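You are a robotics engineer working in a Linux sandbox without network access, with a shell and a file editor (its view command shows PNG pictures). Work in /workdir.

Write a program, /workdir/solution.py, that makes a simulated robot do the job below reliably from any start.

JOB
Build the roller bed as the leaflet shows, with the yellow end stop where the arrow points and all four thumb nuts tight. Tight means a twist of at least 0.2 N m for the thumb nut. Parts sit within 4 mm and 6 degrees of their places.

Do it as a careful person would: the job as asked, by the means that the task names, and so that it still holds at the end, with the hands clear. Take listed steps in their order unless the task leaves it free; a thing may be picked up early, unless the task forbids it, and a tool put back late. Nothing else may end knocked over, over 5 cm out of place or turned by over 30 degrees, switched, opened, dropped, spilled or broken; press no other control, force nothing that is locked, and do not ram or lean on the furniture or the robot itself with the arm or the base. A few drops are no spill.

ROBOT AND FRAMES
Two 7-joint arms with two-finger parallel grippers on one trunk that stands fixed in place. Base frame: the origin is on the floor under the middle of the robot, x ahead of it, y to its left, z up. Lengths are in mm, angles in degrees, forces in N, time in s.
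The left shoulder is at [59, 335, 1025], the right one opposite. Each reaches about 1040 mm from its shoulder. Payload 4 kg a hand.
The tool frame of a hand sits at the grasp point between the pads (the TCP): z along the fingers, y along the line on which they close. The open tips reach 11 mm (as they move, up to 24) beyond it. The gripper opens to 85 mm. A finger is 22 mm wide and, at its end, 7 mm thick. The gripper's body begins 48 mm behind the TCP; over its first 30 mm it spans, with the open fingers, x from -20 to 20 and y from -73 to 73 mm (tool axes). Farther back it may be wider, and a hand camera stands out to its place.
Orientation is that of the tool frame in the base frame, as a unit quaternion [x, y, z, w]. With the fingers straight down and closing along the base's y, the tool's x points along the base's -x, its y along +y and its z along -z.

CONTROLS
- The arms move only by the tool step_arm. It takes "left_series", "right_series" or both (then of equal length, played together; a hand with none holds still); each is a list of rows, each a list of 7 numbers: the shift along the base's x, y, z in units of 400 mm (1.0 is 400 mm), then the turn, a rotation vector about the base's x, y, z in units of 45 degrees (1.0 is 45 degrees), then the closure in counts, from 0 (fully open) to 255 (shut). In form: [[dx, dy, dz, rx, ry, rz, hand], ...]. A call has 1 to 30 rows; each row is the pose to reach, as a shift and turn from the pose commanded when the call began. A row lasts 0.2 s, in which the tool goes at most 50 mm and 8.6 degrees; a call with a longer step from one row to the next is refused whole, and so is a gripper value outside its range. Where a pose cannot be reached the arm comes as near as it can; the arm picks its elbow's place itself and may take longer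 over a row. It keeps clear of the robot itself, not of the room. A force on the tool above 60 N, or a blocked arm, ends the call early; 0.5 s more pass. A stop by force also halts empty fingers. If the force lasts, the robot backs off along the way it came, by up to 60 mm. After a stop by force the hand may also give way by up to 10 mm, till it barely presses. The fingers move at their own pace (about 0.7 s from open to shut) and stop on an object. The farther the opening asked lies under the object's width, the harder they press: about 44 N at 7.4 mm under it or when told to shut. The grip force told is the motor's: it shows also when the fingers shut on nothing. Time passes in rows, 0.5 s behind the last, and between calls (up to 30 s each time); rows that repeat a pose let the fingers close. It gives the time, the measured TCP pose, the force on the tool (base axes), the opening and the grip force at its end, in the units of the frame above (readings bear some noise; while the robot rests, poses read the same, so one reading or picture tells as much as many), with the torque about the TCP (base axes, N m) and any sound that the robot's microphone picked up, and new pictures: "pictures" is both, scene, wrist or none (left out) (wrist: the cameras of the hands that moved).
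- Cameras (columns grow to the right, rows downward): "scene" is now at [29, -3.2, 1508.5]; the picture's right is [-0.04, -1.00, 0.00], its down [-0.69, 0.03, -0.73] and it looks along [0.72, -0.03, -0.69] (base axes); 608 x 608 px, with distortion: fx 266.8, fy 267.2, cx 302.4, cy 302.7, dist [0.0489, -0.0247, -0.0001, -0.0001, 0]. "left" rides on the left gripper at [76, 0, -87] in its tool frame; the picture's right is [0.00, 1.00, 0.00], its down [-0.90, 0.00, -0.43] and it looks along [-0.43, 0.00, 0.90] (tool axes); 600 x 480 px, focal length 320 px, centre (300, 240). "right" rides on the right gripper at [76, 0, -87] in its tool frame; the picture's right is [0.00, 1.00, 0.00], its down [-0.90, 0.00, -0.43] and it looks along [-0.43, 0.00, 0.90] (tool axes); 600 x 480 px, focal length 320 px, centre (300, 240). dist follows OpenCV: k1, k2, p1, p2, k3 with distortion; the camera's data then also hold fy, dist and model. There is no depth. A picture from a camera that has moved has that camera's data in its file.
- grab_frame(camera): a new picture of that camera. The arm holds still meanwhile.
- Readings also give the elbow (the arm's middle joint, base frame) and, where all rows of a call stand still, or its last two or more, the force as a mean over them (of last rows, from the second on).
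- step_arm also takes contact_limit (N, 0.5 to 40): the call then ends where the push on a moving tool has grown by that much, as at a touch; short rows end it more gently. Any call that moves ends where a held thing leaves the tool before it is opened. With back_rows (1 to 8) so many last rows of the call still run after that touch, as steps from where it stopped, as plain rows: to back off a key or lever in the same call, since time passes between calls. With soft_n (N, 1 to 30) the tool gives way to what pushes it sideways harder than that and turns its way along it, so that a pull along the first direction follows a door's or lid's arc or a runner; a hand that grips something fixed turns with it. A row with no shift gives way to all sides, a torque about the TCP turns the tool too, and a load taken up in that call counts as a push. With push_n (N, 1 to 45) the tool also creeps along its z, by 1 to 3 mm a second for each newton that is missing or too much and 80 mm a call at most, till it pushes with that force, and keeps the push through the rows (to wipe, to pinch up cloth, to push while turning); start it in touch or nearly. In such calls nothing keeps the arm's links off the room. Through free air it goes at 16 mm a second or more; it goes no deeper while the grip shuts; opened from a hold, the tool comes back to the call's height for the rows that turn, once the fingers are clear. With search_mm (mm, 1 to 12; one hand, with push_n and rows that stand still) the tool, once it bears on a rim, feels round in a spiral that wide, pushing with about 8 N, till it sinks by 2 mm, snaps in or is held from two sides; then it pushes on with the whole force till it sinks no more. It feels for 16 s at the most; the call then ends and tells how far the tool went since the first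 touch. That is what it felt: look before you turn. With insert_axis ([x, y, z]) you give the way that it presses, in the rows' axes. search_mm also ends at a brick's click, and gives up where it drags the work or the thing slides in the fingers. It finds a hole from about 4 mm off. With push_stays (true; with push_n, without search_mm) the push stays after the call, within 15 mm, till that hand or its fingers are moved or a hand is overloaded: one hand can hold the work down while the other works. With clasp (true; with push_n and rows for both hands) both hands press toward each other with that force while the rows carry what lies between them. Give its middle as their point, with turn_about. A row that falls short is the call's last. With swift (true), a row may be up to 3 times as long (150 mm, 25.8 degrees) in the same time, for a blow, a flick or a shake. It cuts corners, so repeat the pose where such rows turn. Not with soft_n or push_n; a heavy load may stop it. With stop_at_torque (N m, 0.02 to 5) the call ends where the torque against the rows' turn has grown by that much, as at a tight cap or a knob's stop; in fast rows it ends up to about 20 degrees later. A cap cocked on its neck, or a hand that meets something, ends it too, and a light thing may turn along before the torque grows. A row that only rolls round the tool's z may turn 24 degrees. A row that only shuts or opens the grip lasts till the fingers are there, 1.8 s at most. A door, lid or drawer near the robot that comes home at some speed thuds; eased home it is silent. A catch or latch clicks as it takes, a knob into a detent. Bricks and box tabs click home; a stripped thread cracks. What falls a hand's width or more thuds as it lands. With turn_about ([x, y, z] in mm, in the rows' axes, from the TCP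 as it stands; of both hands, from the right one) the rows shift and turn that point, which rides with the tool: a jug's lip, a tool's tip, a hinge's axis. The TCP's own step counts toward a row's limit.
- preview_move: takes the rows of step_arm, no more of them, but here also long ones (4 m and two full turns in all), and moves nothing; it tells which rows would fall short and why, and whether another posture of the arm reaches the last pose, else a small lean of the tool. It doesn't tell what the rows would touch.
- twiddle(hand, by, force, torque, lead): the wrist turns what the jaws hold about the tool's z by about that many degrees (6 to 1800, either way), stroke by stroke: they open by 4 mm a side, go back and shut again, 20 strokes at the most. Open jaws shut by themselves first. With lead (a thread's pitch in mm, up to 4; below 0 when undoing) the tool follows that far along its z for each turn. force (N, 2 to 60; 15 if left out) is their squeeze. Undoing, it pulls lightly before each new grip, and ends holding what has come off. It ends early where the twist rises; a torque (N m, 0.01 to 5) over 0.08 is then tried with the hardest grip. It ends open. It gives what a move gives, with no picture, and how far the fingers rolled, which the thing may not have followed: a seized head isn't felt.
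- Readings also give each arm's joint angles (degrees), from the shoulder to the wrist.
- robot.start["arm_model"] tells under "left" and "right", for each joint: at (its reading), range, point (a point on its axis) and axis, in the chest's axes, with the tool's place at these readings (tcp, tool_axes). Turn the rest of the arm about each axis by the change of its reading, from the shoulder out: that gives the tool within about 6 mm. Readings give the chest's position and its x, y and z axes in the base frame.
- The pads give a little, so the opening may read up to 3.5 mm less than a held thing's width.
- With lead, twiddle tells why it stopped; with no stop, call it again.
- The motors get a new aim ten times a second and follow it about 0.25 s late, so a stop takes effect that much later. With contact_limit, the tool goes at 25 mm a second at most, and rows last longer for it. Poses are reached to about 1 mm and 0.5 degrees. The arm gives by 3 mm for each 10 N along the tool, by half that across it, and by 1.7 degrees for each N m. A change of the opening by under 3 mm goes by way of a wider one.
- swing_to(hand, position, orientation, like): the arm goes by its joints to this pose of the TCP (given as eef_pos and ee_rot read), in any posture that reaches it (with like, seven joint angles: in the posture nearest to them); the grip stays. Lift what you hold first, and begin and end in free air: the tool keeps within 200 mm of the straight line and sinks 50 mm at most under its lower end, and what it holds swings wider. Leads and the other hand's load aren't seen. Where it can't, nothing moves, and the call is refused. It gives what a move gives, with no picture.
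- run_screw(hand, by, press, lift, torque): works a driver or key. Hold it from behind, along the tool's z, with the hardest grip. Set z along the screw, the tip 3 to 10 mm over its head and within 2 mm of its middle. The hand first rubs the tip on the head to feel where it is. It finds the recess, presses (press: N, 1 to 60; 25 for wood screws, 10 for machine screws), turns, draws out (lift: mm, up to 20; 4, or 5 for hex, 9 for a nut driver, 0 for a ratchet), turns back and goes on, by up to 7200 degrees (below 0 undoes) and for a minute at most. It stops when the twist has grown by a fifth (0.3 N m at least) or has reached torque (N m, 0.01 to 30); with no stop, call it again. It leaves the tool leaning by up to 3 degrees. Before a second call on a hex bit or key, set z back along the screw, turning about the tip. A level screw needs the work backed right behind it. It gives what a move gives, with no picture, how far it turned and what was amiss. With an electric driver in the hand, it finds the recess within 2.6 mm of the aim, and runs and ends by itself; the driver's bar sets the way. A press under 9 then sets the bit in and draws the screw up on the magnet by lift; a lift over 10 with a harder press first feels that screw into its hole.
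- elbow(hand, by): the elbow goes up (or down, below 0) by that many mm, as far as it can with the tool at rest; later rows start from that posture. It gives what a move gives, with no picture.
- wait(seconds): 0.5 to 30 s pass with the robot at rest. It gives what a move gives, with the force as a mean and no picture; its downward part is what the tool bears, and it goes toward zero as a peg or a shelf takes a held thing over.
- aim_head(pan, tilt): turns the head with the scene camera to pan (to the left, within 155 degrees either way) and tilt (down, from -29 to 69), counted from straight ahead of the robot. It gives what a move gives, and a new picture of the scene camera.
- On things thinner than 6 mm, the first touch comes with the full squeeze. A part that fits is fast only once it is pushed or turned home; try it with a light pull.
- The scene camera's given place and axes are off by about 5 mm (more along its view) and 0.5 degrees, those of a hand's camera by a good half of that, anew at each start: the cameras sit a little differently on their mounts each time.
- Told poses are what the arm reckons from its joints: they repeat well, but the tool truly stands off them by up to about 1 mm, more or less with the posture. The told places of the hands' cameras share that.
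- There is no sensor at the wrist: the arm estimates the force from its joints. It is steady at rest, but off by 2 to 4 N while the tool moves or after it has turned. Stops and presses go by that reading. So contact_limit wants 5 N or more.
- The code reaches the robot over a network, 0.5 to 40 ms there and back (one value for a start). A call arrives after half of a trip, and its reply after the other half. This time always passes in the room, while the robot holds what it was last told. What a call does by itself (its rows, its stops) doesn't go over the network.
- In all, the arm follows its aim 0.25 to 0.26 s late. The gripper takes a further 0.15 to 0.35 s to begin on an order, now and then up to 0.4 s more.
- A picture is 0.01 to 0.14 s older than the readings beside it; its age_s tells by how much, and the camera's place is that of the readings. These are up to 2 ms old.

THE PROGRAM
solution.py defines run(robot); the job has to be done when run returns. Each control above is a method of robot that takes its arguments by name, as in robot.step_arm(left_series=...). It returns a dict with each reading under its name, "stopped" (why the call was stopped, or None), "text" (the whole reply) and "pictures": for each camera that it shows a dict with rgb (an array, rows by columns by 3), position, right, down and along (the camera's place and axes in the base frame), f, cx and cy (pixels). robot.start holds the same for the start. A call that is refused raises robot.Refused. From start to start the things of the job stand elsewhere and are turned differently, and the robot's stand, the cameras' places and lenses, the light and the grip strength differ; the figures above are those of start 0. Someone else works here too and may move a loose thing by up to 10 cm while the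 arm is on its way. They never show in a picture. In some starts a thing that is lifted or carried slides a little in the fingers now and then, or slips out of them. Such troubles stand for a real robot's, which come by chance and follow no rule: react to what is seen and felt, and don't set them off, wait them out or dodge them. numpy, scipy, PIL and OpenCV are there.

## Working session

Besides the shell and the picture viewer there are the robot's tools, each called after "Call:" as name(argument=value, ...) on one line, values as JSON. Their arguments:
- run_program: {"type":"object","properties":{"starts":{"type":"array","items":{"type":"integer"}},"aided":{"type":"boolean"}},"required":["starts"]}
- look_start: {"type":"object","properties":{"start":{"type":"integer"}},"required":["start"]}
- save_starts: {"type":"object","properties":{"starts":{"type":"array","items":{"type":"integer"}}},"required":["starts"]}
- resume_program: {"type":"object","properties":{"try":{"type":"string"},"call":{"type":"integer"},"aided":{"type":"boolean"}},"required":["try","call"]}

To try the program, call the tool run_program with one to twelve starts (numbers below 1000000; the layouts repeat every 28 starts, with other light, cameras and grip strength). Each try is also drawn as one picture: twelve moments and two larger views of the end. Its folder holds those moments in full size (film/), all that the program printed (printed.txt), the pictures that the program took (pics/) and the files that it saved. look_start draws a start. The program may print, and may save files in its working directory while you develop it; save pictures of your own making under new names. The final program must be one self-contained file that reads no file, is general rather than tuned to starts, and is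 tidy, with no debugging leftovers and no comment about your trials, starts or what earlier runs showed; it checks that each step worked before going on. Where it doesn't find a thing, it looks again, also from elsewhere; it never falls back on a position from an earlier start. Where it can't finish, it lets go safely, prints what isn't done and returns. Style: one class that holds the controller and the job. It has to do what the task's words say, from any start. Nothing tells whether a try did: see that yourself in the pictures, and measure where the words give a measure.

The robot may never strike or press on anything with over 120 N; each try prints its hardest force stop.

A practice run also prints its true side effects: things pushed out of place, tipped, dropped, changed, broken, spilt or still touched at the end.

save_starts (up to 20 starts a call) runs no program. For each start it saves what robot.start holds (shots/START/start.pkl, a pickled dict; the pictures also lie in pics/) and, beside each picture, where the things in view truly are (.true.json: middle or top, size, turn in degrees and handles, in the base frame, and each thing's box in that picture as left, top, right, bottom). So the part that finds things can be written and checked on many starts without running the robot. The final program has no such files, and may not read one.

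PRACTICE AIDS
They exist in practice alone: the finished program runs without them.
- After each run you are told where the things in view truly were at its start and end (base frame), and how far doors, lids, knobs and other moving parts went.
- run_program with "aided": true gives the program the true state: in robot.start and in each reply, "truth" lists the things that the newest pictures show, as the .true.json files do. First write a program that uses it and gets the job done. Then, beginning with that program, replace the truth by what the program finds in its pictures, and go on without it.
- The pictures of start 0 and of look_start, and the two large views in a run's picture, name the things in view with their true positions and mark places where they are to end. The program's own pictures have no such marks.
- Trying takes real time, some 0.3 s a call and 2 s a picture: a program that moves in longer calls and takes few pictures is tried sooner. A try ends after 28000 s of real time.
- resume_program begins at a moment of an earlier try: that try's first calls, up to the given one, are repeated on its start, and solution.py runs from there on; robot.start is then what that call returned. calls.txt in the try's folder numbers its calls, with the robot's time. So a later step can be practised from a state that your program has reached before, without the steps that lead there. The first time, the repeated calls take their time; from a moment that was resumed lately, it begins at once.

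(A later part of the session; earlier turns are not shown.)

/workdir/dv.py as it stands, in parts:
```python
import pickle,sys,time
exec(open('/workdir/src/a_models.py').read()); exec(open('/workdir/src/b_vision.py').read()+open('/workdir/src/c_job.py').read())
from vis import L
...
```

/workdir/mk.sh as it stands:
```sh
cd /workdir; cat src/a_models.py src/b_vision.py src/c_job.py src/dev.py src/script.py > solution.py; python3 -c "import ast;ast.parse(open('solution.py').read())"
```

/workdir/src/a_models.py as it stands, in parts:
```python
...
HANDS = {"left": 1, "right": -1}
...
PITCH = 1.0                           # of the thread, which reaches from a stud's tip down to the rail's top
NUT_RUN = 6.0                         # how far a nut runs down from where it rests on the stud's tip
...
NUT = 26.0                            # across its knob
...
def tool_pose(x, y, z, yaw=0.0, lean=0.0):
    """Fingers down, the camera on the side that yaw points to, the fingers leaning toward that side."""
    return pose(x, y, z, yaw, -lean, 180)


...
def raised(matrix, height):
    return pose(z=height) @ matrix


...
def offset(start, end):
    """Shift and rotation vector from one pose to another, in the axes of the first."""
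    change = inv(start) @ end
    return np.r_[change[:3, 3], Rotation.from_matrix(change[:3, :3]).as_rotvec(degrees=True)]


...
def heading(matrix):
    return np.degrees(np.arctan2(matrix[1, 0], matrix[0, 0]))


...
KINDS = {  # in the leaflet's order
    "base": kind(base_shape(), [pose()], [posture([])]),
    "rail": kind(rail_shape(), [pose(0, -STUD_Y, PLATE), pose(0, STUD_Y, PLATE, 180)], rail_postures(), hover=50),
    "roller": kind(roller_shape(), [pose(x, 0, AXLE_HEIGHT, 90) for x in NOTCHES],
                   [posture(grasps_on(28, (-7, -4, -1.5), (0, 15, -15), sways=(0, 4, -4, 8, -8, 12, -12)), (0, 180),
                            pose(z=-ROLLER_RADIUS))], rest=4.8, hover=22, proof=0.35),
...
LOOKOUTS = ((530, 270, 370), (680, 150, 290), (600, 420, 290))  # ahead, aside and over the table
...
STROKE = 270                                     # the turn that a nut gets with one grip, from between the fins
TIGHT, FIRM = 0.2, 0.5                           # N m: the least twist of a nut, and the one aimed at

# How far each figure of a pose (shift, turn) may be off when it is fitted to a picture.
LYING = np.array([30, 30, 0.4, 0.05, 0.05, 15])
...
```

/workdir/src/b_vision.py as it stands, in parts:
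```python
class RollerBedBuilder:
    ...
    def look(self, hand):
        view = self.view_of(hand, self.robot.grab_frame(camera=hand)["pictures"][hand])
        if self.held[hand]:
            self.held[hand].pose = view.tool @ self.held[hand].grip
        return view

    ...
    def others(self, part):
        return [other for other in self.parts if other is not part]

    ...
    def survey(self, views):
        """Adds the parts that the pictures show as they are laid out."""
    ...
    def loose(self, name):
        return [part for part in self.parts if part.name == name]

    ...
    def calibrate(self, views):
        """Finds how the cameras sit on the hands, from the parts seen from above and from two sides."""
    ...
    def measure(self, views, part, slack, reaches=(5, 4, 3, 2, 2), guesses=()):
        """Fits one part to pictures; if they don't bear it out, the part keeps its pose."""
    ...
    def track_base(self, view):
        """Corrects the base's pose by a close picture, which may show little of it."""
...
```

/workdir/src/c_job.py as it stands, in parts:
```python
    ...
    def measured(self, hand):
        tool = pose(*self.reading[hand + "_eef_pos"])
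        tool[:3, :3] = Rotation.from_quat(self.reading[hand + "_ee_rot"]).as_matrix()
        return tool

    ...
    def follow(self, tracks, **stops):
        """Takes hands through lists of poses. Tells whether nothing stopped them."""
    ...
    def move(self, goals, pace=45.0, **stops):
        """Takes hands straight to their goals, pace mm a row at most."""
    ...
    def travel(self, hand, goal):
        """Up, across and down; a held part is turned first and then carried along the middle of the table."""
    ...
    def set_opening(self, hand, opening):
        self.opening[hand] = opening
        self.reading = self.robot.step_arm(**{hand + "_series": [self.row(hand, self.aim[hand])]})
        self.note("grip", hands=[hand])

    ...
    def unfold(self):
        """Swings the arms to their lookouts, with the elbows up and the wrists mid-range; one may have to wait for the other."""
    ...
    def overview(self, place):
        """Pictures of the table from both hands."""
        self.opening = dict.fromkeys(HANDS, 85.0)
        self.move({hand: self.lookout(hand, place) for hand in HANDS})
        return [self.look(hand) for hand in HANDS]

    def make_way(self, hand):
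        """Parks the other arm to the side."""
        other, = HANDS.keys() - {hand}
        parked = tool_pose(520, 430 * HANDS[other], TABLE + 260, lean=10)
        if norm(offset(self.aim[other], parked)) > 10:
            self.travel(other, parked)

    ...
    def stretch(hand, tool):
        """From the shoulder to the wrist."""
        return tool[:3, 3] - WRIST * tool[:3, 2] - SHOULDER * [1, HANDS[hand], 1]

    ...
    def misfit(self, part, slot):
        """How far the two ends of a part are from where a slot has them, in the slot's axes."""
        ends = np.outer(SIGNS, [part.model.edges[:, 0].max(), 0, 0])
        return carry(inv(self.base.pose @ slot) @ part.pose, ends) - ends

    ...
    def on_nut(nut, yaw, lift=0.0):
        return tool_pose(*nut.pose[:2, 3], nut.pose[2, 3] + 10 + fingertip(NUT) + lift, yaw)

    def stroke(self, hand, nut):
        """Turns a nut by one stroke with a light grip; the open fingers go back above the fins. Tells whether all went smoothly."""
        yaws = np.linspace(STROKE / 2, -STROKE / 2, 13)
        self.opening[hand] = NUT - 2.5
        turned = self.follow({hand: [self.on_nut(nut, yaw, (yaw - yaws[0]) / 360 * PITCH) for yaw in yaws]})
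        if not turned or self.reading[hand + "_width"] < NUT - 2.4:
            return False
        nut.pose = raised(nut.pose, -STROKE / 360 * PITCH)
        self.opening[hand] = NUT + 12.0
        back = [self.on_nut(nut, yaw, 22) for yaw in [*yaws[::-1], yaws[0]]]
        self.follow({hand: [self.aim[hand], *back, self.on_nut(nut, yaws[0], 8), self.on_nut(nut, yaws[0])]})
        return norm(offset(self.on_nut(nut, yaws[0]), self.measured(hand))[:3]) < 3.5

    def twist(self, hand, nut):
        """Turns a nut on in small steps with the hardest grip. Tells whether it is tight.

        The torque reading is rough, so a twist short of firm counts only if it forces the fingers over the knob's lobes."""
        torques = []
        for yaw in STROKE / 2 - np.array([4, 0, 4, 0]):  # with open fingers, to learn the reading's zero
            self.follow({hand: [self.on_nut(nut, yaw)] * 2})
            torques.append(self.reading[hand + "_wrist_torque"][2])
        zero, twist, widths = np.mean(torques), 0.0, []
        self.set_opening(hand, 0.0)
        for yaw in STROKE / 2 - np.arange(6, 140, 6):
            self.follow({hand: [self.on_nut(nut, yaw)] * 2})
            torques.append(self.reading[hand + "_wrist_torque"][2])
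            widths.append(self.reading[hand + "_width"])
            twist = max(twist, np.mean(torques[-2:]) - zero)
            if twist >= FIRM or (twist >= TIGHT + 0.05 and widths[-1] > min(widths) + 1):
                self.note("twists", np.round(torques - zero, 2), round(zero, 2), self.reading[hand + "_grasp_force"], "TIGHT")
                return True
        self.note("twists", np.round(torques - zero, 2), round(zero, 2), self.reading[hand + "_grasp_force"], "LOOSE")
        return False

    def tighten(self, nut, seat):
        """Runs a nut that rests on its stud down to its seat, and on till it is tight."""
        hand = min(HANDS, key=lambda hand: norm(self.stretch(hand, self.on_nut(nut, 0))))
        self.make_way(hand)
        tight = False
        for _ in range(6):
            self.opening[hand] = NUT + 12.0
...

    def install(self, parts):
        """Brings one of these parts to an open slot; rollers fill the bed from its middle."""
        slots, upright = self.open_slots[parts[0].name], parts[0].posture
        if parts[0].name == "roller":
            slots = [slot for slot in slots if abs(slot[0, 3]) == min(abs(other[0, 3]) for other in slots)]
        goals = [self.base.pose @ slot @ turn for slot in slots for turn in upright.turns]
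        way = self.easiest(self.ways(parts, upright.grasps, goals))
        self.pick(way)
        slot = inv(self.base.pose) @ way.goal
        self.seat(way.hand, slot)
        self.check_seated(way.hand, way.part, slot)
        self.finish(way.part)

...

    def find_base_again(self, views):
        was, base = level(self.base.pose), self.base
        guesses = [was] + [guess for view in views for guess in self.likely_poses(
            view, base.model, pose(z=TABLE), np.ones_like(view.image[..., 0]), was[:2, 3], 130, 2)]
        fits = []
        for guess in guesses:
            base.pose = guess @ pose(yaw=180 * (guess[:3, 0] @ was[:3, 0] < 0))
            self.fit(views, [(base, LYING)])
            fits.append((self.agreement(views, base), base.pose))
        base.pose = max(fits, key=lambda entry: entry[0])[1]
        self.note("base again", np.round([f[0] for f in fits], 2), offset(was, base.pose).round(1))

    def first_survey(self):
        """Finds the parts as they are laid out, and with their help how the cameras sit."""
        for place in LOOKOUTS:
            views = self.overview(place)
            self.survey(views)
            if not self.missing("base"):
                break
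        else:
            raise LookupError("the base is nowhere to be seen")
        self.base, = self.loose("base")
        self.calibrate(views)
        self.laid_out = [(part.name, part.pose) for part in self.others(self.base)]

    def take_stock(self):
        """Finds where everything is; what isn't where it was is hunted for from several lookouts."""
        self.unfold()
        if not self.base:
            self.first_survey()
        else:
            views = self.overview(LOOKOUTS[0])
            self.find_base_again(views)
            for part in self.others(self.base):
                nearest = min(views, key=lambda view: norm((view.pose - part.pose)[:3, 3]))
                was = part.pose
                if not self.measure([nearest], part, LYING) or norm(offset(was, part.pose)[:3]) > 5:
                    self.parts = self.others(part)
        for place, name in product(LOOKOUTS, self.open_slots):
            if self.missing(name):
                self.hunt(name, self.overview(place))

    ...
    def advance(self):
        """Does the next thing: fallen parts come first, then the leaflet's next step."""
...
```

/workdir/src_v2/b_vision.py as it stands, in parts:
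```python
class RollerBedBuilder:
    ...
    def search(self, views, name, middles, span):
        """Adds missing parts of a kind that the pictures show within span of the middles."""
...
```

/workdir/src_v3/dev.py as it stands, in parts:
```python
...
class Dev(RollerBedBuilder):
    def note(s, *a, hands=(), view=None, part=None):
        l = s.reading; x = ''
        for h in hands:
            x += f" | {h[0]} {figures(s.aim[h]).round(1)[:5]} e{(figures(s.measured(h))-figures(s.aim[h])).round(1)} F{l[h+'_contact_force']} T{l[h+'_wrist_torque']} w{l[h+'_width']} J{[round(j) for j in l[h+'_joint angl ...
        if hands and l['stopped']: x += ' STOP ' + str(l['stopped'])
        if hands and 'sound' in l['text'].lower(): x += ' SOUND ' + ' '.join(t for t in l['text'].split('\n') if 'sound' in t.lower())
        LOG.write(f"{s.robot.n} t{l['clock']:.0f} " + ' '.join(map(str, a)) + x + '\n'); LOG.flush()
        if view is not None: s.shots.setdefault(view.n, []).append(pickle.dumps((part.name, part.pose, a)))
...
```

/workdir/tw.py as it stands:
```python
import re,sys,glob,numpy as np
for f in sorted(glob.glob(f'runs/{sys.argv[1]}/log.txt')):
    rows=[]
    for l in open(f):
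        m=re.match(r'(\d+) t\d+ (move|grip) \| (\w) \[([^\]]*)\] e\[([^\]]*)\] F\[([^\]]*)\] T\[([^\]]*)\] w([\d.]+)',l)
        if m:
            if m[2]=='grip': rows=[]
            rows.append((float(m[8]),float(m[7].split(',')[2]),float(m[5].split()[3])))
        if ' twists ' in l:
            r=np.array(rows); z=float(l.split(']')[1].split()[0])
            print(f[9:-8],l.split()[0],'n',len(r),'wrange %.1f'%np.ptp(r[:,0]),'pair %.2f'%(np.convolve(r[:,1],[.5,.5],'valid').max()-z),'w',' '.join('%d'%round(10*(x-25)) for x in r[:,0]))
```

```bash
cd /workdir && cp -r src src_v4 && cp src/script.py src/script_main.py && cat > src/script.py <<'EOF'
RESUME=[]
def script(j):
    x,y,z = j.measured('left')[:3,3]
    X,Y,Z = (580.8,140.9,817.6) if x<650 else (720.7,117.7,817.6)
    j.aim['left']=tool_pose(X,Y,Z,135)
    j.opening['left']=NUT-2.5
    yaws=np.linspace(135,-135,13)
    rows=[tool_pose(X,Y,Z+(w-135)/360,w) for w in yaws]
    ok=j.follow({'left':rows},stop_at_torque=0.7)
    j.look('left')
    j.robot.grab_frame(camera='scene')
    j.reading=j.robot.wait(seconds=1); j.note('wait',hands=['left'])
EOF
sh mk.sh
```

```text
(no output)
```

Call:
resume_program(try="025_start113", call=342)

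```text
start 113: the program ran to its end; ended at 552 s after 4 calls; force stops 0; side effects: bed nut is still touched; bed keeper is still touched; picture: runs/026_start113/film.png
truly, at the start (base frame, mm): roller bed base middle [705.0, -26.0, 769.0], turned -93.0 degrees; notched rail middle [673.0, 178.0, 754.0], turned 1.0 degrees; keeper strip middle [722.0, 242.0, 751.0], turned 1.0 degrees; notched rail middle [708.0, -244.0, 754.0], turned 2.0 degrees; keeper strip middle [686.0, -292.0, 751.0], turned -2.0 degrees; roller middle [559.0, 405.0, 759.0], turned -90.0 degrees; roller middle [619.0, 404.0, 759.0], turned -90.0 degrees; roller middle [679.0, 404.0, 759.0], turned -90.0 degrees; roller middle [561.0, -470.0, 759.0], turned -65.0 degrees; roller middle [615.0, -445.0, 759.0], turned -65.0 degrees; roller middle [670.0, -419.0, 759.0], turned -65.0 degrees; end stop middle [554.0, -48.0, 756.0], turned -88.0 degrees; thumb nut middle [660.0, 294.0, 749.0], turned 10.0 degrees; thumb nut middle [744.0, 290.0, 749.0], turned 0.0 degrees; thumb nut middle [782.0, -355.0, 749.0], turned 5.0 degrees; thumb nut middle [881.0, -376.0, 749.0], turned -27.0 degrees
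truly, at the end (base frame, mm): roller bed base middle [648.0, -7.0, 769.0], turned -93.0 degrees; notched rail middle [573.0, -3.0, 766.0], turned -93.0 degrees; keeper strip middle [724.0, -11.0, 791.0], turned -93.0 degrees; notched rail middle [723.0, -11.0, 766.0], turned 87.0 degrees; keeper strip middle [573.0, -3.0, 791.0], turned 87.0 degrees; roller middle [650.0, 17.0, 775.0], turned -3.0 degrees; roller middle [652.0, 65.0, 775.0], turned -3.0 degrees; roller middle [655.0, 113.0, 775.0], turned -3.0 degrees; roller middle [647.0, -31.0, 775.0], turned 177.0 degrees; roller middle [645.0, -78.0, 775.0], turned 177.0 degrees; roller middle [643.0, -127.0, 775.0], turned 177.0 degrees; end stop middle [641.0, -152.0, 800.0], turned -3.0 degrees; thumb nut middle [581.0, 141.0, 793.0], turned -1.0 degrees; thumb nut middle [744.0, 290.0, 749.0], turned 0.0 degrees; thumb nut middle [782.0, -355.0, 749.0], turned 5.0 degrees; thumb nut middle [881.0, -376.0, 749.0], turned -27.0 degrees
```

```bash
cd /workdir && cat runs/026_start113/log.txt | cut -c1-330; ls runs/026_start113 runs/026_start113/pics
```

```text
1 t551 move | l [ 580.8  140.9  816.8 -135.     0. ] e[  7.4  -2.7   0.6 110.5  -1.   -0.6] F[2.6, 2.9, -1.4] T[-0.18, 0.57, 0.13] w24.8 J[13, 47, -12, 80, 10, 53, -3] STOP stopped in row 9 (left hand): the torque grew by the amount asked; the commanded pose is now the measured one
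4 t552 wait | l [588.2 138.2 817.5 -24.5  -1. ] e[-0.1 -0.1  0.1  0.1 -0.1  0.1] F[3.0, 2.1, -0.6] T[-0.18, 0.65, -0.01] w24.8 J[13, 47, -12, 80, 10, 53, -3]
real 17
runs/026_start113:
calls.txt
film
film.png
log.txt
pics
printed.txt
solution.py
v0002.pkl

runs/026_start113/pics:
387_left.json
387_left.png
388_scene.json
388_scene.png
```

View /workdir/runs/026_start113/pics/387_left.png

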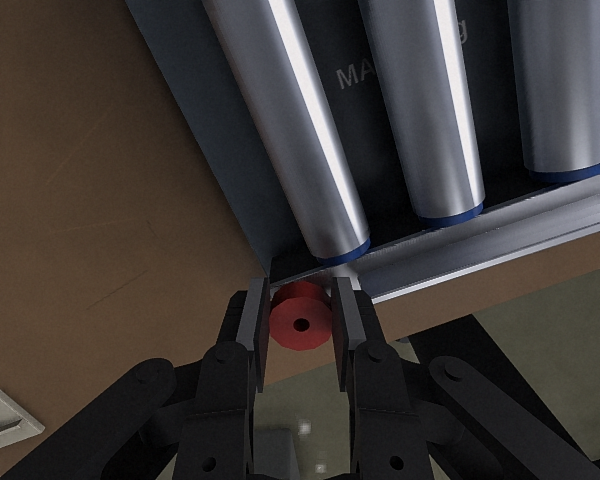

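```bash
cd /workdir && for r in runs/025_*; do echo $r $(grep twists $r/log.txt | awk '{print $(NF-1)}' | tr '\n' ' ') gaps $(grep ' gap ' $r/log.txt | awk '{print $1":"$4}' | tr '\n' ' '); done; cat > src/script.py <<'EOF'
RESUME=[]
def script(j):
    h = min(HANDS, key=lambda h: j.measured(h)[2,3])
    X,Y,Z = j.measured(h)[:3,3]
    j.aim[h]=tool_pose(X,Y,Z,135)
    done=0
    for s in range(3):
        j.set_opening(h,0.0)
        T=[];W=[];E=[]
        for w in np.arange(135,-136,-6):
            j.follow({h:[tool_pose(X,Y,Z,w)]*2})
            T.append(j.reading[h+'_wrist_torque'][2]); W.append(j.reading[h+'_width']); E.append(offset(j.aim[h],j.measured(h))[[0,1,5]])
            LOG.write(f'S {s} {w} T {T[-1]:.2f} w {W[-1]} e {E[-1].round(1)} g {j.reading[h+"_grasp_force"]}\n')
            if len(W)>3 and (W[-1]>min(W)+0.7 or T[-1]>0.7): done=done or 1
            if done: done+=1
            if done>10 or abs(T[-1])>1.2: return
        j.set_opening(h,NUT+6)
        j.move({h:raised(j.aim[h],25)}); j.move({h:tool_pose(X,Y,Z+25,135)}); Z-=0.75; j.move({h:tool_pose(X,Y,Z,135)},5.0)
EOF
sh mk.sh
```

```text
runs/025_start109 22.4 23.1 22.2 23.0 22.7 22.8 gaps 323:5.84 376:0.24 397:0.77 424:6.13 467:0.15 493:6.01 528:-0.06 555:6.36 610:0.47 641:0.33
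runs/025_start110 42.9 42.4 42.9 42.5 gaps 364:6.24 409:0.11 436:6.73 477:1.5 504:5.82 548:0.58 575:6.27 612:0.2
runs/025_start111 43.1 42.4 43.0 42.8 gaps 352:5.93 386:0.15 416:6.64 458:1.13 485:5.52 525:0.35 552:5.62 591:-0.59
runs/025_start112 25.0 24.4 24.7 24.5 gaps 357:7.35 395:1.78 422:5.62 461:-0.13 487:6.21 526:0.21 553:5.72 591:-0.05
runs/025_start113 22.1 gaps 325:5.9
runs/025_start114 20.7 21.2 20.5 20.6 gaps 352:6.39 392:1.37 419:6.56 456:0.98 482:5.96 519:0.23 547:6.38 589:0.39
runs/025_start115 24.8 25.0 24.3 24.3 gaps 330:5.91 370:0.09 397:5.74 435:0.37 462:5.66 499:-0.66 527:6.02 574:0.53 597:0.48
runs/025_start116 23.9 23.8 23.7 23.7 gaps 408:6.54 444:0.79 471:5.57 508:-0.65 536:5.38 573:-1.25 600:6.31 638:0.46
```

Call:
resume_program(try="025_start113", call=340)

```text
start 113: the program ran to its end; ended at 613 s after 72 calls; force stops 0; side effects: bed nut is still touched; picture: runs/027_start113/film.png
truly, at the start (base frame, mm): roller bed base middle [705.0, -26.0, 769.0], turned -93.0 degrees; notched rail middle [673.0, 178.0, 754.0], turned 1.0 degrees; keeper strip middle [722.0, 242.0, 751.0], turned 1.0 degrees; notched rail middle [708.0, -244.0, 754.0], turned 2.0 degrees; keeper strip middle [686.0, -292.0, 751.0], turned -2.0 degrees; roller middle [559.0, 405.0, 759.0], turned -90.0 degrees; roller middle [619.0, 404.0, 759.0], turned -90.0 degrees; roller middle [679.0, 404.0, 759.0], turned -90.0 degrees; roller middle [561.0, -470.0, 759.0], turned -65.0 degrees; roller middle [615.0, -445.0, 759.0], turned -65.0 degrees; roller middle [670.0, -419.0, 759.0], turned -65.0 degrees; end stop middle [554.0, -48.0, 756.0], turned -88.0 degrees; thumb nut middle [660.0, 294.0, 749.0], turned 10.0 degrees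; thumb nut middle [744.0, 290.0, 749.0], turned 0.0 degrees; thumb nut middle [782.0, -355.0, 749.0], turned 5.0 degrees; thumb nut middle [881.0, -376.0, 749.0], turned -27.0 degrees
truly, at the end (base frame, mm): roller bed base middle [649.0, -7.0, 769.0], turned -93.0 degrees; notched rail middle [574.0, -3.0, 766.0], turned -93.0 degrees; keeper strip middle [724.0, -10.0, 791.0], turned -93.0 degrees; notched rail middle [724.0, -10.0, 766.0], turned 87.0 degrees; keeper strip middle [574.0, -3.0, 791.0], turned 87.0 degrees; roller middle [650.0, 17.0, 775.0], turned -3.0 degrees; roller middle [652.0, 65.0, 775.0], turned -3.0 degrees; roller middle [655.0, 113.0, 775.0], turned -3.0 degrees; roller middle [648.0, -31.0, 775.0], turned 177.0 degrees; roller middle [646.0, -78.0, 775.0], turned 177.0 degrees; roller middle [643.0, -127.0, 775.0], turned 177.0 degrees; end stop middle [642.0, -151.0, 800.0], turned -3.0 degrees; thumb nut middle [581.0, 141.0, 793.0], turned -25.0 degrees; thumb nut middle [744.0, 290.0, 749.0], turned 0.0 degrees; thumb nut middle [782.0, -355.0, 749.0], turned 5.0 degrees; thumb nut middle [881.0, -376.0, 749.0], turned -27.0 degrees
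```

```bash
cd /workdir && grep '^S ' runs/027_start113/log.txt | sed -E 's/  */ /g; s/\[ /[/g' | awk '{printf "%s|", $3" T"$5" w"$7" "$9" "$10" "$11} NR%4==0{print ""}'
```

```text
135 T-0.03 w24.8 [0. -0.3 0.|129 T0.00 w24.8 [0. -0.4 -0.1]|123 T-0.15 w24.8 [0.1 -0.4 -0.|117 T-0.18 w24.8 [0. -0.4 0.1]|
111 T0.15 w24.8 [-0. -0.4 -0.|105 T0.10 w24.8 [-0.1 -0.5 0.|99 T-0.02 w24.8 [-0.2 -0.5 -0.1]|93 T-0.04 w24.8 [-0.2 -0.5 0.2]|
87 T-0.07 w24.8 [-0.1 -0.5 0.2]|81 T0.08 w24.8 [-0.3 -0.5 0.1]|75 T0.02 w24.8 [-0.3 -0.6 -0.|69 T0.01 w24.8 [-0.3 -0.5 0.|
63 T-0.15 w24.8 [-0.4 -0.6 -0.|57 T-0.07 w24.8 [-0.4 -0.6 0.1]|51 T0.15 w24.8 [-0.4 -0.5 -0.|45 T-0.01 w24.8 [-0.5 -0.5 0.1]|
39 T0.06 w24.8 [-0.6 -0.6 -0.2]|33 T0.01 w24.8 [-0.6 -0.5 0.2]|27 T0.03 w24.8 [-0.7 -0.6 0.1]|21 T-0.09 w24.8 [-0.8 -0.5 -0.1]|
15 T-0.17 w24.8 [-0.7 -0.5 -0.1]|9 T-0.09 w24.8 [-0.7 -0.4 0.1]|3 T0.06 w24.8 [-1. -0.4 0.1]|-3 T0.06 w24.8 [-0.9 -0.3 0.1]|
-9 T-0.01 w24.8 [-1. -0.3 -0.1]|-15 T-0.03 w24.8 [-0.9 -0.2 0.2]|-21 T-0.05 w24.8 [-0.9 -0.1 0.2]|-27 T-0.06 w24.8 [-0.9 0. -0.2]|
-33 T0.01 w24.8 [-0.9 -0. -0.2]|-39 T-0.19 w24.8 [-0.9 0.1 0.2]|-45 T0.22 w24.8 [-0.8 0.1 0.|-51 T0.03 w24.8 [-0.8 0.2 0.1]|
-57 T-0.06 w24.8 [-0.7 0.2 0.1]|-63 T-0.09 w24.8 [-0.8 0.2 -0.1]|-69 T0.01 w24.8 [-0.7 0.3 -0.3]|-75 T0.11 w24.8 [-0.7 0.3 0.|
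-81 T-0.04 w24.8 [-0.7 0.4 -0.2]|-87 T0.06 w24.8 [-0.6 0.5 0.1]|-93 T-0.17 w24.8 [-0.6 0.5 -0.|-99 T-0.06 w24.8 [-0.5 0.6 0.|
-105 T0.04 w24.8 [-0.5 0.5 -0.2]|-111 T-0.03 w24.8 [-0.4 0.6 -0.2]|-117 T-0.11 w24.8 [-0.4 0.6 0.1]|-123 T-0.10 w24.8 [-0.3 0.6 -0.1]|
-129 T-0.04 w24.8 [-0.4 0.6 -0.|-135 T-0.03 w24.8 [-0.3 0.6 -0.2]|135 T-0.06 w24.8 [0.3 -0.3 -0.2]|129 T-0.10 w24.8 [0.3 -0.3 -0.1]|
123 T0.06 w24.8 [0.2 -0.3 -0.1]|117 T-0.09 w24.8 [0.2 -0.4 -0.1]|111 T0.21 w24.8 [0.2 -0.5 -0.2]|105 T0.20 w24.8 [0.1 -0.5 -0.4]|
99 T0.22 w25.2 [0.2 -0.5 -0.7]|93 T0.24 w25.2 [0.1 -0.5 -0.6]|87 T0.46 w25.2 [0.1 -0.4 -0.9]|81 T0.31 w25.8 [0.2 -0.4 -0.8]|
75 T0.31 w26.5 [0.1 -0.5 -0.5]|69 T0.31 w26.9 [-0.2 -0.5 -0.5]|63 T-0.15 w26.9 [0.2 -0.4 -0.2]|57 T-0.02 w26.9 [0.5 -0.5 -0.4]|
51 T-0.20 w25.8 [-0.1 -0.4 0.1]|45 T-0.11 w25.2 [0.2 -0.5 0.2]|39 T0.08 w25.2 [0.8 -0.4 -0.5]|33 T0.03 w25.8 [-0.4 -0.4 -0.6]|
27 T0.30 w26.9 [-1.6 -0.6 -0.5]|
```

```bash
cd /workdir && python3 tw.py '025_start109' | cut -c1-250; W=140 ./lg 025_start109 326 348 move | awk '{print $1,$8,$10,$11,$12,$19}' | tr '\n' '|'; echo;  W=140 ./lg 025_start109 556 580 move | awk '{print $1,$8,$10,$11,$12,$19}' | tr '\n' '|'
```

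```text
start109 370 n 24 wrange 2.0 pair 0.18 w 18 18 18 14 6 -2 2 2 9 14 18 18 14 9 2 6 9 18 18 18 14 9 -2 6
start109 391 n 6 wrange 1.6 pair 0.25 w 9 6 2 9 18 18
start109 461 n 12 wrange 2.0 pair 0.42 w 14 14 18 18 18 14 6 -2 2 2 6 14
start109 522 n 6 wrange 1.2 pair 0.39 w 6 6 6 6 14 18
start109 604 n 24 wrange 2.0 pair 0.20 w 18 14 6 -2 2 2 6 14 18 18 18 14 6 -2 6 14 18 18 18 14 6 2 9 14
start109 635 n 16 wrange 2.0 pair 0.31 w 9 14 18 18 18 9 2 6 14 18 18 18 14 6 -2 9
326 822.9 0. ] e[0.1 -2.1,|327 822.2 0. ] e[0.4 -5.4,|328 822.2 0. ] e[0.6 F[-1.4,|329 821.4 0. ] e[0.6 -3.1,|330 821.4 0. ] e[0.7 -2.5,|331 820.7 0. ] e[0.6 F[-3.6,|332 820.7 0. ] e[-0.3 -2.6,|333 819.9 0. ] e[0.8 -3.3,|334 819.9 0. ] e[0.8 -2.2,|335 819.2 0. ] e[0.5 F[-1.9,|336 819.2 0. ] e[0.4 F[-1.2,|337 818.4 0. ] e[0.4 F[-3.9,|338 818.4 0. ] e[0.7 -1.8,|339 817.7 0. ] e[0.8 F[-1.9,|340 817.7 0. ] e[-0.4 F[-2.0,|341 816.9 0. ] e[1.8 -1.6,|342 816.9 0. ] e[0.5 F[-2.6,|343 816.9 0. ] e[0.1 F[-2.4,|344 816.9 0. ] e[0.1 F[-1.4,|345 816.9 0. ] e[0.1 -2.8,|346 816.9 0. ] e[0.1 F[-2.1,|348 816.9 0. ] e[0. -4.5,|
556 824.5 0. ] e[0.7 0.5,|557 823.7 0. ] e[0.1 F[0.0,|558 823.7 0. ] e[0.4 0.3,|559 823. 0. ] e[-0.1 F[-0.7,|560 823. 0. ] e[-0.2 -0.1,|561 822.2 0. ] e[0.2 -1.8,|562 822.2 0. ] e[0.3 -0.3,|563 821.5 0. ] e[-0.2 -2.1,|564 821.5 0. ] e[0.7 F[-0.9,|565 820.7 0. ] e[-0.1 F[-1.0,|566 820.7 0. ] e[-0. F[-1.6,|567 820. 0. ] e[-0. -1.7,|568 820. 0. ] e[0.1 F[-1.8,|569 819.2 0. ] e[-0.1 -1.6,|570 819.2 0. ] e[0.3 F[-0.3,|571 818.5 0. ] e[0.5 -2.6,|572 818.5 0. ] e[0.5 2.0,|573 817.7 0. ] e[1. 0.8,|574 817.7 0. ] e[0.5 F[-0.9,|575 817. 0. ] e[0.7 F[0.7,|576 817. 0. ] e[0.3 F[-0.1,|577 817. 0. ] e[0.6 F[-1.0,|578 817. 0. ] e[0.6 F[0.3,|579 817. 0. ] e[0.6 F[0.2,|580 817. 0. ] e[0.7 0.6,|
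```

```bash
cd /workdir && cat > t21.py <<'EOF'
import re,sys,glob,numpy as np
for d in sorted(glob.glob('runs/'+sys.argv[1])):
    L=open(d+'/log.txt').read().split('\n')
    for i,l in enumerate(L):
        if ' twists ' in l:
            k=i-1; rows=[]
            while ' grip ' not in L[k]:
                m=re.search(r'e\[([^\]]*)\].* T\[([^\]]*)\] w([\d.]+)',L[k]); rows.append((float(m[1].split()[3]),float(m[2].split(',')[2]),float(m[3]))); k-=1
            rows=np.array(rows[::-1]); z=[]
            for q in range(k-4,k):
                m=re.search(r'e\[([^\]]*)\].* T\[([^\]]*)\] w([\d.]+)',L[q]); z.append((float(m[1].split()[3]),float(m[2].split(',')[2])))
            z=np.mean(z,0)
            print(d[-3:],l.split()[0],l.split()[-2:],'zero',z.round(2))
            print('  T',' '.join('%3d'%round(100*(t-z[1])) for t in rows[:,1]))
            print('  E',' '.join('%3d'%round(100*(t-z[0])/1.7) for t in rows[:,0]))
            print('  w',' '.join('%3d'%round(10*(t-25)) for t in rows[:,2]))
EOF
python3 t21.py '025_start109'; python3 t21.py '025_start114'; python3 t21.py '025_start110'
```

```text
109 370 ['22.4', 'LOOSE'] zero [-0.15 -0.08]
  T   8 -11 -18 -10   1  10  15  22   9  -1  -3 -21 -15 -20  29 -17  -8  -2  -8 -10 -30   0   3
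  E  26  21  26  15  26  38  50  21  38  38  15   3  21  -3  32  32  38  21  32  21  -3  21  56
  w  18  18  14   6  -2   2   2   9  14  18  18  14   9   2   6   9  18  18  18  14   9  -2   6
109 391 ['23.1', 'TIGHT'] zero [-0.02  0.03]
  T  -7  26  12  37  13
  E   7  43  37  37  13
  w   6   2   9  18  18
109 461 ['22.2', 'TIGHT'] zero [-0.05 -0.12]
  T  26  25  13   4  10  -3  24  49  36  25  32
  E  26  21  21  15   3  -3  32  38  38  38  21
  w  14  18  18  18  14   6  -2   2   2   6  14
109 522 ['23.0', 'TIGHT'] zero [-0.05  0.01]
  T  17  25  42  36  31
  E  26  21  21  26  21
  w   6   6   6  14  18
109 604 ['22.7', 'LOOSE'] zero [-0.1   0.25]
  T   2 -23   0 -18   8   0  -3 -12 -11  -5 -30 -19  -9   0  -4 -14  -8 -10 -25 -37  20  19   7
  E   6  -6  24  41  53  35  18  41  18   6   0   6  18  41  35  29  18  12   6 -12  41  41  29
  w  14   6  -2   2   2   6  14  18  18  18  14   6  -2   6  14  18  18  18  14   6   2   9  14
109 635 ['22.8', 'TIGHT'] zero [ 0.05 -0.11]
  T  31  10 -12 -18  -1  -1  26  22  16   0  -5 -19 -23  20  42
  E  38  21  21  -3  -3  -3  32   9  32   9   9  -9 -15  21  26
  w  14  18  18  18   9   2   6  14  18  18  18  14   6  -2   9
114 386 ['20.7', 'TIGHT'] zero [-0.08 -0.09]
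  T  20   3  -4  17  15  24  33  34
  E  28  10  10  -1  10  34  40  40
  w  19  19  14  10  -2   2   2  10
114 450 ['21.2', 'TIGHT'] zero [ 0.02 -0.01]
  T   8  13  27  25  11
  E  16  34  28  16  16
  w   2   2   2   7  14
114 513 ['20.5', 'TIGHT'] zero [ 0.08 -0.03]
  T  -2  -4  28  14  34  20  15
  E   1 -10  25  25  37  37  13
  w  14   7  -2   2   2   7  14
114 583 ['20.6', 'TIGHT'] zero [ 0.12 -0.08]
  T  -5  13  21   4 -24  20  32  45  35  24
  E  16  10 -13  -7  -7   4  28  16  28  22
  w  19  19  19  14   7   2   2   2  10  14
110 403 ['42.9', 'TIGHT'] zero [-0.02  0.07]
  T  37  16  23  18  11   1  -3  56  25  51  35   8  12
  E  43  31  43  49  25  13  13  54  54  60  72  72  54
  w  18  18  18  18  18   9   2   2   2   2   2   9  15
110 471 ['42.4', 'TIGHT'] zero [ 0.08 -0.07]
  T   9  -6  -9  20  33  42  36  42  59
  E  13   7   1  13  43  43  54  60  54
  w  18   9   2  -2   2   2   2   2   6
110 542 ['42.9', 'TIGHT'] zero [0.02 0.05]
  T  14  42  46  38  22   6  -6  -2 -30  38  46  52  38  34
  E  40  40  51  51  40  40  10  -1 -19  46  57  63  51  63
  w  15  15  15  15  18  18  18   9   2   2   2   2   9  15
110 606 ['42.5', 'TIGHT'] zero [-0.05 -0.03]
  T   0  30  42  56  59
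  E -15  21  32  32  50
  w   2  -2  -2   2   2
```

```bash
cd /workdir && grep -h 'base again' runs/02[2345]_*/log.txt | cut -c1-150 | head -40; grep -h SETBACK runs/02[345]_*/log.txt | cut -d' ' -f3- | cut -c1-90 | sort | uniq -c
```

```text
33 t67 base again [0.97 0.97 0.44 0.97 0.44] [ 0.4  0.2 -0.1 -0.   0.  -0. ]
92 t183 base again [0.97 0.97 0.37 0.97 0.37] [-0.2 -0.1  0.1 -0.   0.  -0. ]
117 t244 base again [0.97 0.97 0.4  0.97 0.4 ] [ 0.2  0.  -0.1 -0.   0.   0. ]
158 t329 base again [0.97 0.98 0.45 0.98 0.45] [ 0.  -0.   0.1 -0.   0.  -0. ]
204 t402 base again [0.97 0.97 0.44 0.97 0.42] [ 0.1  0.  -0.2 -0.   0.   0. ]
240 t497 base again [0.97 0.97 0.42 0.97 0.42] [-0.2 -0.1 -0.1 -0.   0.  -0. ]
266 t562 base again [0.97 0.97 0.43 0.97 0.43] [-0.3  0.  -0.1 -0.   0.   0. ]
33 t66 base again [0.98 0.98 0.38 0.98 0.43] [ 0.4 -0.4 -0.1  0.   0.  -0. ]
74 t142 base again [0.96 0.96 0.41 0.96 0.34] [-0.1  0.1  0.1 -0.   0.   0. ]
119 t209 base again [0.97 0.97 0.4  0.97 0.3 ] [ 0.  -0.1  0.  -0.   0.  -0. ]
203 t341 base again [0.97 0.98 0.4  0.97 0.34] [-0.   0.1 -0.3  0.   0.  -0. ]
224 t384 base again [0.98 0.98 0.4  0.98 0.34] [ 0.1 -0.1 -0.1  0.   0.  -0. ]
233 t392 base again [0.98 0.97 0.4  0.97 0.34] [-0.1  0.  -0.1 -0.   0.   0. ]
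34 t71 base again [0.97 0.97 0.56 0.97 0.39] [ 0.2 -0.4 -0.4  0.  -0.  -0. ]
55 t100 base again [0.97 0.97 0.42 0.97 0.41] [-0.1  0.  -0.2 -0.  -0.  -0. ]
64 t107 base again [0.97 0.97 0.42 0.97 0.4 ] [-0.   0.1 -0.2 -0.  -0.   0. ]
86 t143 base again [0.96 0.96 0.43 0.96 0.39] [-0.  -0.2 -0.4 -0.  -0.   0. ]
107 t171 base again [0.96 0.96 0.42 0.96 0.41] [ 0.1  0.1 -0.6 -0.  -0.  -0. ]
116 t178 base again [0.96 0.96 0.52 0.96 0.38] [-0.  -0.1 -0.6 -0.  -0.  -0. ]
139 t216 base again [0.96 0.96 0.43 0.96 0.37] [ 0.2 -0.1 -0.3  0.  -0.   0. ]
195 t295 base again [0.97 0.97 0.45 0.97 0.35] [-0.1  0.1 -0.3  0.  -0.   0. ]
216 t323 base again [0.97 0.97 0.41 0.97 0.39] [ 0.1  0.  -0.1 -0.  -0.  -0. ]
238 t355 base again [0.97 0.97 0.51 0.97 0.34] [-0.3 -0.1 -0.5 -0.  -0.   0. ]
282 t417 base again [0.96 0.96 0.57 0.96 0.39] [ 0.4  0.1 -0.3 -0.  -0.   0. ]
326 t481 base again [0.97 0.97 0.43 0.97 0.34] [-0.1  0.  -0.3  0.  -0.  -0. ]
35 t71 base again [0.92 0.93 0.5  0.92 0.35] [-0.3 -0.4  0.1 -0.   0.  -0. ]
84 t172 base again [0.98 0.98 0.38 0.98 0.37] [ 0.1  0.1 -0.1 -0.   0.   0. ]
158 t272 base again [0.92 0.93 0.48 0.92 0.33] [-0.2 -0.3  0.3 -0.   0.  -0. ]
80 t132 base again [0.96 0.96 0.59 0.96 0.52] [ 0.9 -0.2  0.1 -0.   0.  -0. ]
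115 t212 base again [0.89 0.89 0.48 0.9  0.42] [ 0.4  0.1  0.2 -0.   0.  -0. ]
309 t503 base again [0.83 0.83 0.59 0.83 0.63] [-0.2  0.9  0.7  0.  -0.  -0. ]
80 t131 base again [0.94 0.93 0.58 0.94 0.56] [ 0.2 -0.2 -0.2 -0.1  0.  -0. ]
294 t451 base again [0.83 0.84 0.62 0.83 0.53] [-0.6  0.5 -0.   0.  -0.  -0. ]
27 t56 base again [0.98 0.98 0.41 0.98 0.35] [ 0.4 -0.5 -0.1  0.   0.   0. ]
82 t162 base again [0.93 0.93 0.58 0.93 0.59] [ 0.6 -0.4  0.1  0.   0.   0. ]
267 t428 base again [0.84 0.84 0.71 0.84 0.72] [ 0.3 -0.2  0.1 -0.   0.  -0. ]
369 t567 base again [0.72 0.7  0.48 0.73 0.56] [-1.2  0.1  0.9  0.  -0.  -0.2]
507 t866 base again [0.92 0.92 0.62 0.92 0.64] [ 0.9 -1.2  0.4 -0.   0.  -0.1]
120 t195 base again [0.9  0.9  0.58 0.9  0.58] [ 0.1 -0.1  0.2 -0.   0.   0. ]
462 t682 base again [0.9  0.91 0.67 0.9  0.69] [ 0.6  0.3  0.2 -0.1  0.   0. ]
      1 SETBACK a nut doesn't get tight
      6 SETBACK the base isn't where it was
      1 SETBACK the fingers didn't close on the keeper
      1 SETBACK the keeper doesn't sit well in its place
      3 SETBACK the keeper isn't seen to sit in its place
      1 SETBACK the keeper isn't where it was
      1 SETBACK the keeper slipped out of the fingers
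      1 SETBACK the left hand was stopped: stopped in row 2 (left hand): the arm was blocked (hand
      2 SETBACK the nut isn't where it was
      1 SETBACK the nut slipped out of the fingers
      4 SETBACK the rail isn't where it was
      1 SETBACK the rail slipped out of the fingers
      2 SETBACK the roller slipped out of the fingers
      1 SETBACK the stop isn't where it was
      1 SETBACK the stop slipped out of the fingers
```

```bash
cd /workdir && grep -h 'base again' runs/025_start113/log.txt | cut -c1-120; grep -h 'base again' runs/02[345]_*/log.txt | sed 's/.*again \[//; s/\].*//' | awk '{m=0; for(i=1;i<=NF;i++) if($i>m) m=$i; print m}' | sort -n | tr '\n' ' '
python3 - <<'EOF'
import re
p='src/c_job.py'; s=open(p).read()
a=s.index('    def stroke(self, hand, nut):'); b=s.index('    def install(self, parts):')
new='''    def stroke(self, hand, nut):
        """Runs a loose nut down by one stroke with a light grip; the open fingers go back above the fins.

        Tells whether all went smoothly."""
        yaws = np.linspace(STROKE / 2, -STROKE / 2, 13)
        self.opening[hand] = NUT - 2.5
        if not self.follow({hand: [self.on_nut(nut, yaw, (yaw - yaws[0]) / 360 * PITCH) for yaw in yaws]}, stop_at_torque=0.7):
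            self.move({hand: self.on_nut(nut, min(heading(self.aim[hand]) + 40, yaws[0]))})  # frees a finger caught on a fin
            return False
        if self.reading[hand + "_width"] < NUT - 2.4:
            return False
        nut.pose = raised(nut.pose, -STROKE_RUN)
        self.opening[hand] = NUT + 12.0
        back = [self.on_nut(nut, yaw, 22) for yaw in [*yaws[::-1], yaws[0]]]
        self.follow({hand: [self.aim[hand], *back, self.on_nut(nut, yaws[0], 8), self.on_nut(nut, yaws[0])]})
        return norm(offset(self.on_nut(nut, yaws[0]), self.measured(hand))[:3]) < 3.5

    def torque_at(self, hand, tool):
        """Turns the hand to a pose and gives the twist on it, by the arm's estimate and by how far the arm gives."""
        if not self.follow({hand: [tool] * 2}):
            raise RuntimeError(f"the {hand} hand was stopped on a nut: {self.reading['stopped']}")
        return (self.reading[hand + "_wrist_torque"][2] - offset(tool, self.measured(hand))[5] / GIVE) / 2

    def twist(self, hand, nut):
        """Turns a nut on in small steps with the hardest grip, by a stroke at most. Gives its twist if it got tight.

        The readings are rough, so a twist short of firm counts only if the knob's corners force the fingers apart."""
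        torques = [self.torque_at(hand, self.on_nut(nut, STROKE / 2 - back)) for back in (4, 0, 4, 0)]  # with open fingers
        self.set_opening(hand, 0.0)
        twist, narrowest = 0.0, NUT + 2
        for turn in range(6, STROKE + 1, 6):
            torques.append(self.torque_at(hand, self.on_nut(nut, STROKE / 2 - turn, -turn / 360 * PITCH)))
            zero, width = np.median(torques[:max(len(torques) - 7, 4)][-10:]), self.reading[hand + "_width"]
            if width < NUT - 3.5:
                raise RuntimeError("the fingers have lost a nut")
            twist, narrowest = max(twist, np.mean(torques[-2:]) - zero), min(narrowest, width)
            if twist >= FIRM or (twist >= TIGHT and width > narrowest + 0.8):
                self.note("twists", np.round(torques, 2), round(zero, 2), round(twist, 2), self.reading[hand + "_grasp_force"], "TIGHT")
                return twist
        self.note("twists", np.round(torques, 2), round(zero, 2), round(twist, 2), self.reading[hand + "_grasp_force"], "LOOSE")
        return None

    def tighten(self, nut, seat):
        """Runs a nut that rests on its stud down by quick strokes, and turns the last bit slowly till it is tight.

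        A quick stroke on a nut that has seated would shove the fingers against a fin."""
        hand = min(HANDS, key=lambda hand: norm(self.stretch(hand, self.on_nut(nut, 0))))
        self.make_way(hand)
        twist, to_go = None, NUT_RUN
        for _ in range(10):
            self.opening[hand] = NUT + 12.0
            self.travel(hand, raised(self.on_nut(nut, STROKE / 2), 35))
            view = self.look(hand)
            self.track_base(view)
            if not self.measure([view], nut, np.array([3, 3, 4, 0.1, 0.1, 0.1])):
                raise RuntimeError("a nut isn't on its stud any more")
            gap = self.misfit(nut, seat)[:, 2].mean()
            self.note("gap", round(gap, 2), twist)
            if twist and gap < 2.5:
                return print(f"A nut is tight, with a twist of about {twist:.2f} N m.")
            if not self.move({hand: self.on_nut(nut, STROKE / 2)}, 5.0, contact_limit=14):
                raise RuntimeError("the fingers met something on their way to a nut")
            to_go, smooth = min(to_go, gap if gap > 3 else 0), True
            while smooth and to_go > STROKE_RUN + 0.5:
                to_go, smooth = to_go - STROKE_RUN, self.stroke(hand, nut)
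            twist = smooth and self.twist(hand, nut)
            self.set_opening(hand, NUT + 5.0)
            self.move({hand: raised(self.aim[hand], 25)})
        raise RuntimeError("a nut doesn't get tight")

'''
s=s[:a]+new+s[b:]
s=s.replace('''        base.pose = max(fits, key=lambda entry: entry[0])[1]
        self.note("base again", np.round([f[0] for f in fits], 2), offset(was, base.pose).round(1))
''','''        proof, best = max(fits, key=lambda entry: entry[0])
        base.pose = best if proof > KINDS["base"].proof else was
        self.note("base again", np.round([f[0] for f in fits], 2), offset(was, base.pose).round(1))
        return base.pose is best
''')
s=s.replace('''    def find_base_again(self, views):
''','''    def find_base_again(self, views):
        """Looks for the base round where it was. Tells whether it was found."""
''')
old=s[s.index('    def first_survey(self):'):s.index('        for place, name in product(LOOKOUTS, self.open_slots):')]
new='''    def views_of_base(self):
        """Pictures from the first lookout that shows the base."""
        for place in LOOKOUTS:
            views = self.overview(place)
            if not self.base:
                self.survey(views)
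            if self.find_base_again(views) if self.base else self.loose("base"):
                return views
        raise LookupError("the base is nowhere to be seen")

    def take_stock(self):
        """Finds where everything is; what isn't where it was is hunted for from several lookouts."""
        self.unfold()
        views = self.views_of_base()
        if not self.base:
            self.base, = self.loose("base")
            self.calibrate(views)
            self.laid_out = [(part.name, part.pose) for part in self.others(self.base)]
        else:
            for part in self.others(self.base):
                nearest = min(views, key=lambda view: norm((view.pose - part.pose)[:3, 3]))
                was = part.pose
                if not self.measure([nearest], part, LYING) or norm(offset(was, part.pose)[:3]) > 5:
                    self.parts = self.others(part)
'''
s=s.replace(old,new)
open(p,'w').write(s)
p='src/a_models.py'; s=open(p).read()
s=s.replace('''TIGHT, FIRM = 0.2, 0.5                           # N m: the least twist of a nut, and the one aimed at
''','''STROKE_RUN = STROKE / 360 * PITCH                # how far it runs down by that
TIGHT, FIRM = 0.2, 0.45                          # N m: the least twist of a nut, and the one aimed at
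GIVE = 1.7                                       # degrees by which an arm yields to one N m
''')
open(p,'w').write(s)
EOF
cat > src/script.py <<'EOF'
RESUME=[('025_start113',300),('025_start115',502),('025_start109',299)]
def script(j):
    while any(j.open_slots.values()): j.advance()
EOF
ls runs/025_start115/c*.pkl runs/025_start109/c*.pkl | tr '\n' ' '
```

```text
389 t610 base again [0.03 0.05 0.04 0.06 0.04] [ -62.8 -134.    -0.    -0.     0.   -35.3]
507 t766 base again [0.06 0.21 0.25 0.17 0.18] [ 69.5 -77.9  -0.1  -0.    0.   39.4]
625 t906 base again [0.27 0.2  0.26 0.18 0.18] [ 1.   1.4 -0.1 -0.   0.  -0.6]
741 t1044 base again [0.26 0.13 0.22 0.17 0.18] [ 0.7  0.6 -0.1 -0.  -0.  -0.3]
859 t1192 base again [0.26 0.13 0.17 0.18 0.18] [ 0.  -0.1 -0.  -0.  -0.  -0. ]
0.06 0.25 0.26 0.26 0.27 0.73 0.83 0.84 0.84 0.84 0.85 0.88 0.88 0.89 0.89 0.9 0.9 0.91 0.92 0.93 0.93 0.94 0.96 0.97 0.97 0.98 runs/025_start109/c0000.pkl runs/025_start109/c0011.pkl runs/025_start109/c0039.pkl runs/025_start109/c0095.pkl runs/025_start109/c0116.pkl runs/025_start109/c0137.pkl runs/025_start109/c0159.pkl runs/025_start109/c0181.pkl runs/025_start109/c0203.pkl runs/025_start109/c0224.pkl runs/025_start109/c0248.pkl runs/025_start109/c0273.pkl runs/025_start109/c0297.pkl runs/025_start109/c0397.pkl runs/025_start109/c0467.pkl runs/025_start109/c0528.pkl runs/025_start109/c0641.pkl runs/025_start115/c0000.pkl runs/025_start115/c0011.pkl runs/025_start115/c0039.pkl runs/025_start115/c0095.pkl runs/025_start115/c0116.pkl runs/025_start115/c0138.pkl runs/025_start115/c0160.pkl runs/025_start115/c0182.pkl runs/025_start115/c0204.pkl runs/025_start115/c0226.pkl runs/025_start115/c0251.pkl runs/025_start115/c0278.pkl runs/025_start115/c0302.pkl runs/025_start115/c0370.pkl runs/025_start115/c0435.pkl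 runs/025_start115/c0499.pkl runs/025_start115/c0554.pkl runs/025_start115/c0571.pkl runs/025_start115/c0597.pkl 
```

```bash
cd /workdir && sed -i 's/if twist and gap < 2.5:/if twist and gap < NUT_RUN \/ 2:/; s/min(to_go, gap if gap > 3 else 0), True/min(to_go, gap if gap > NUT_RUN \/ 2 else 0), True/' src/c_job.py && cp src/script_main.py src/script.py && sh mk.sh
```

```text
(no output)
```

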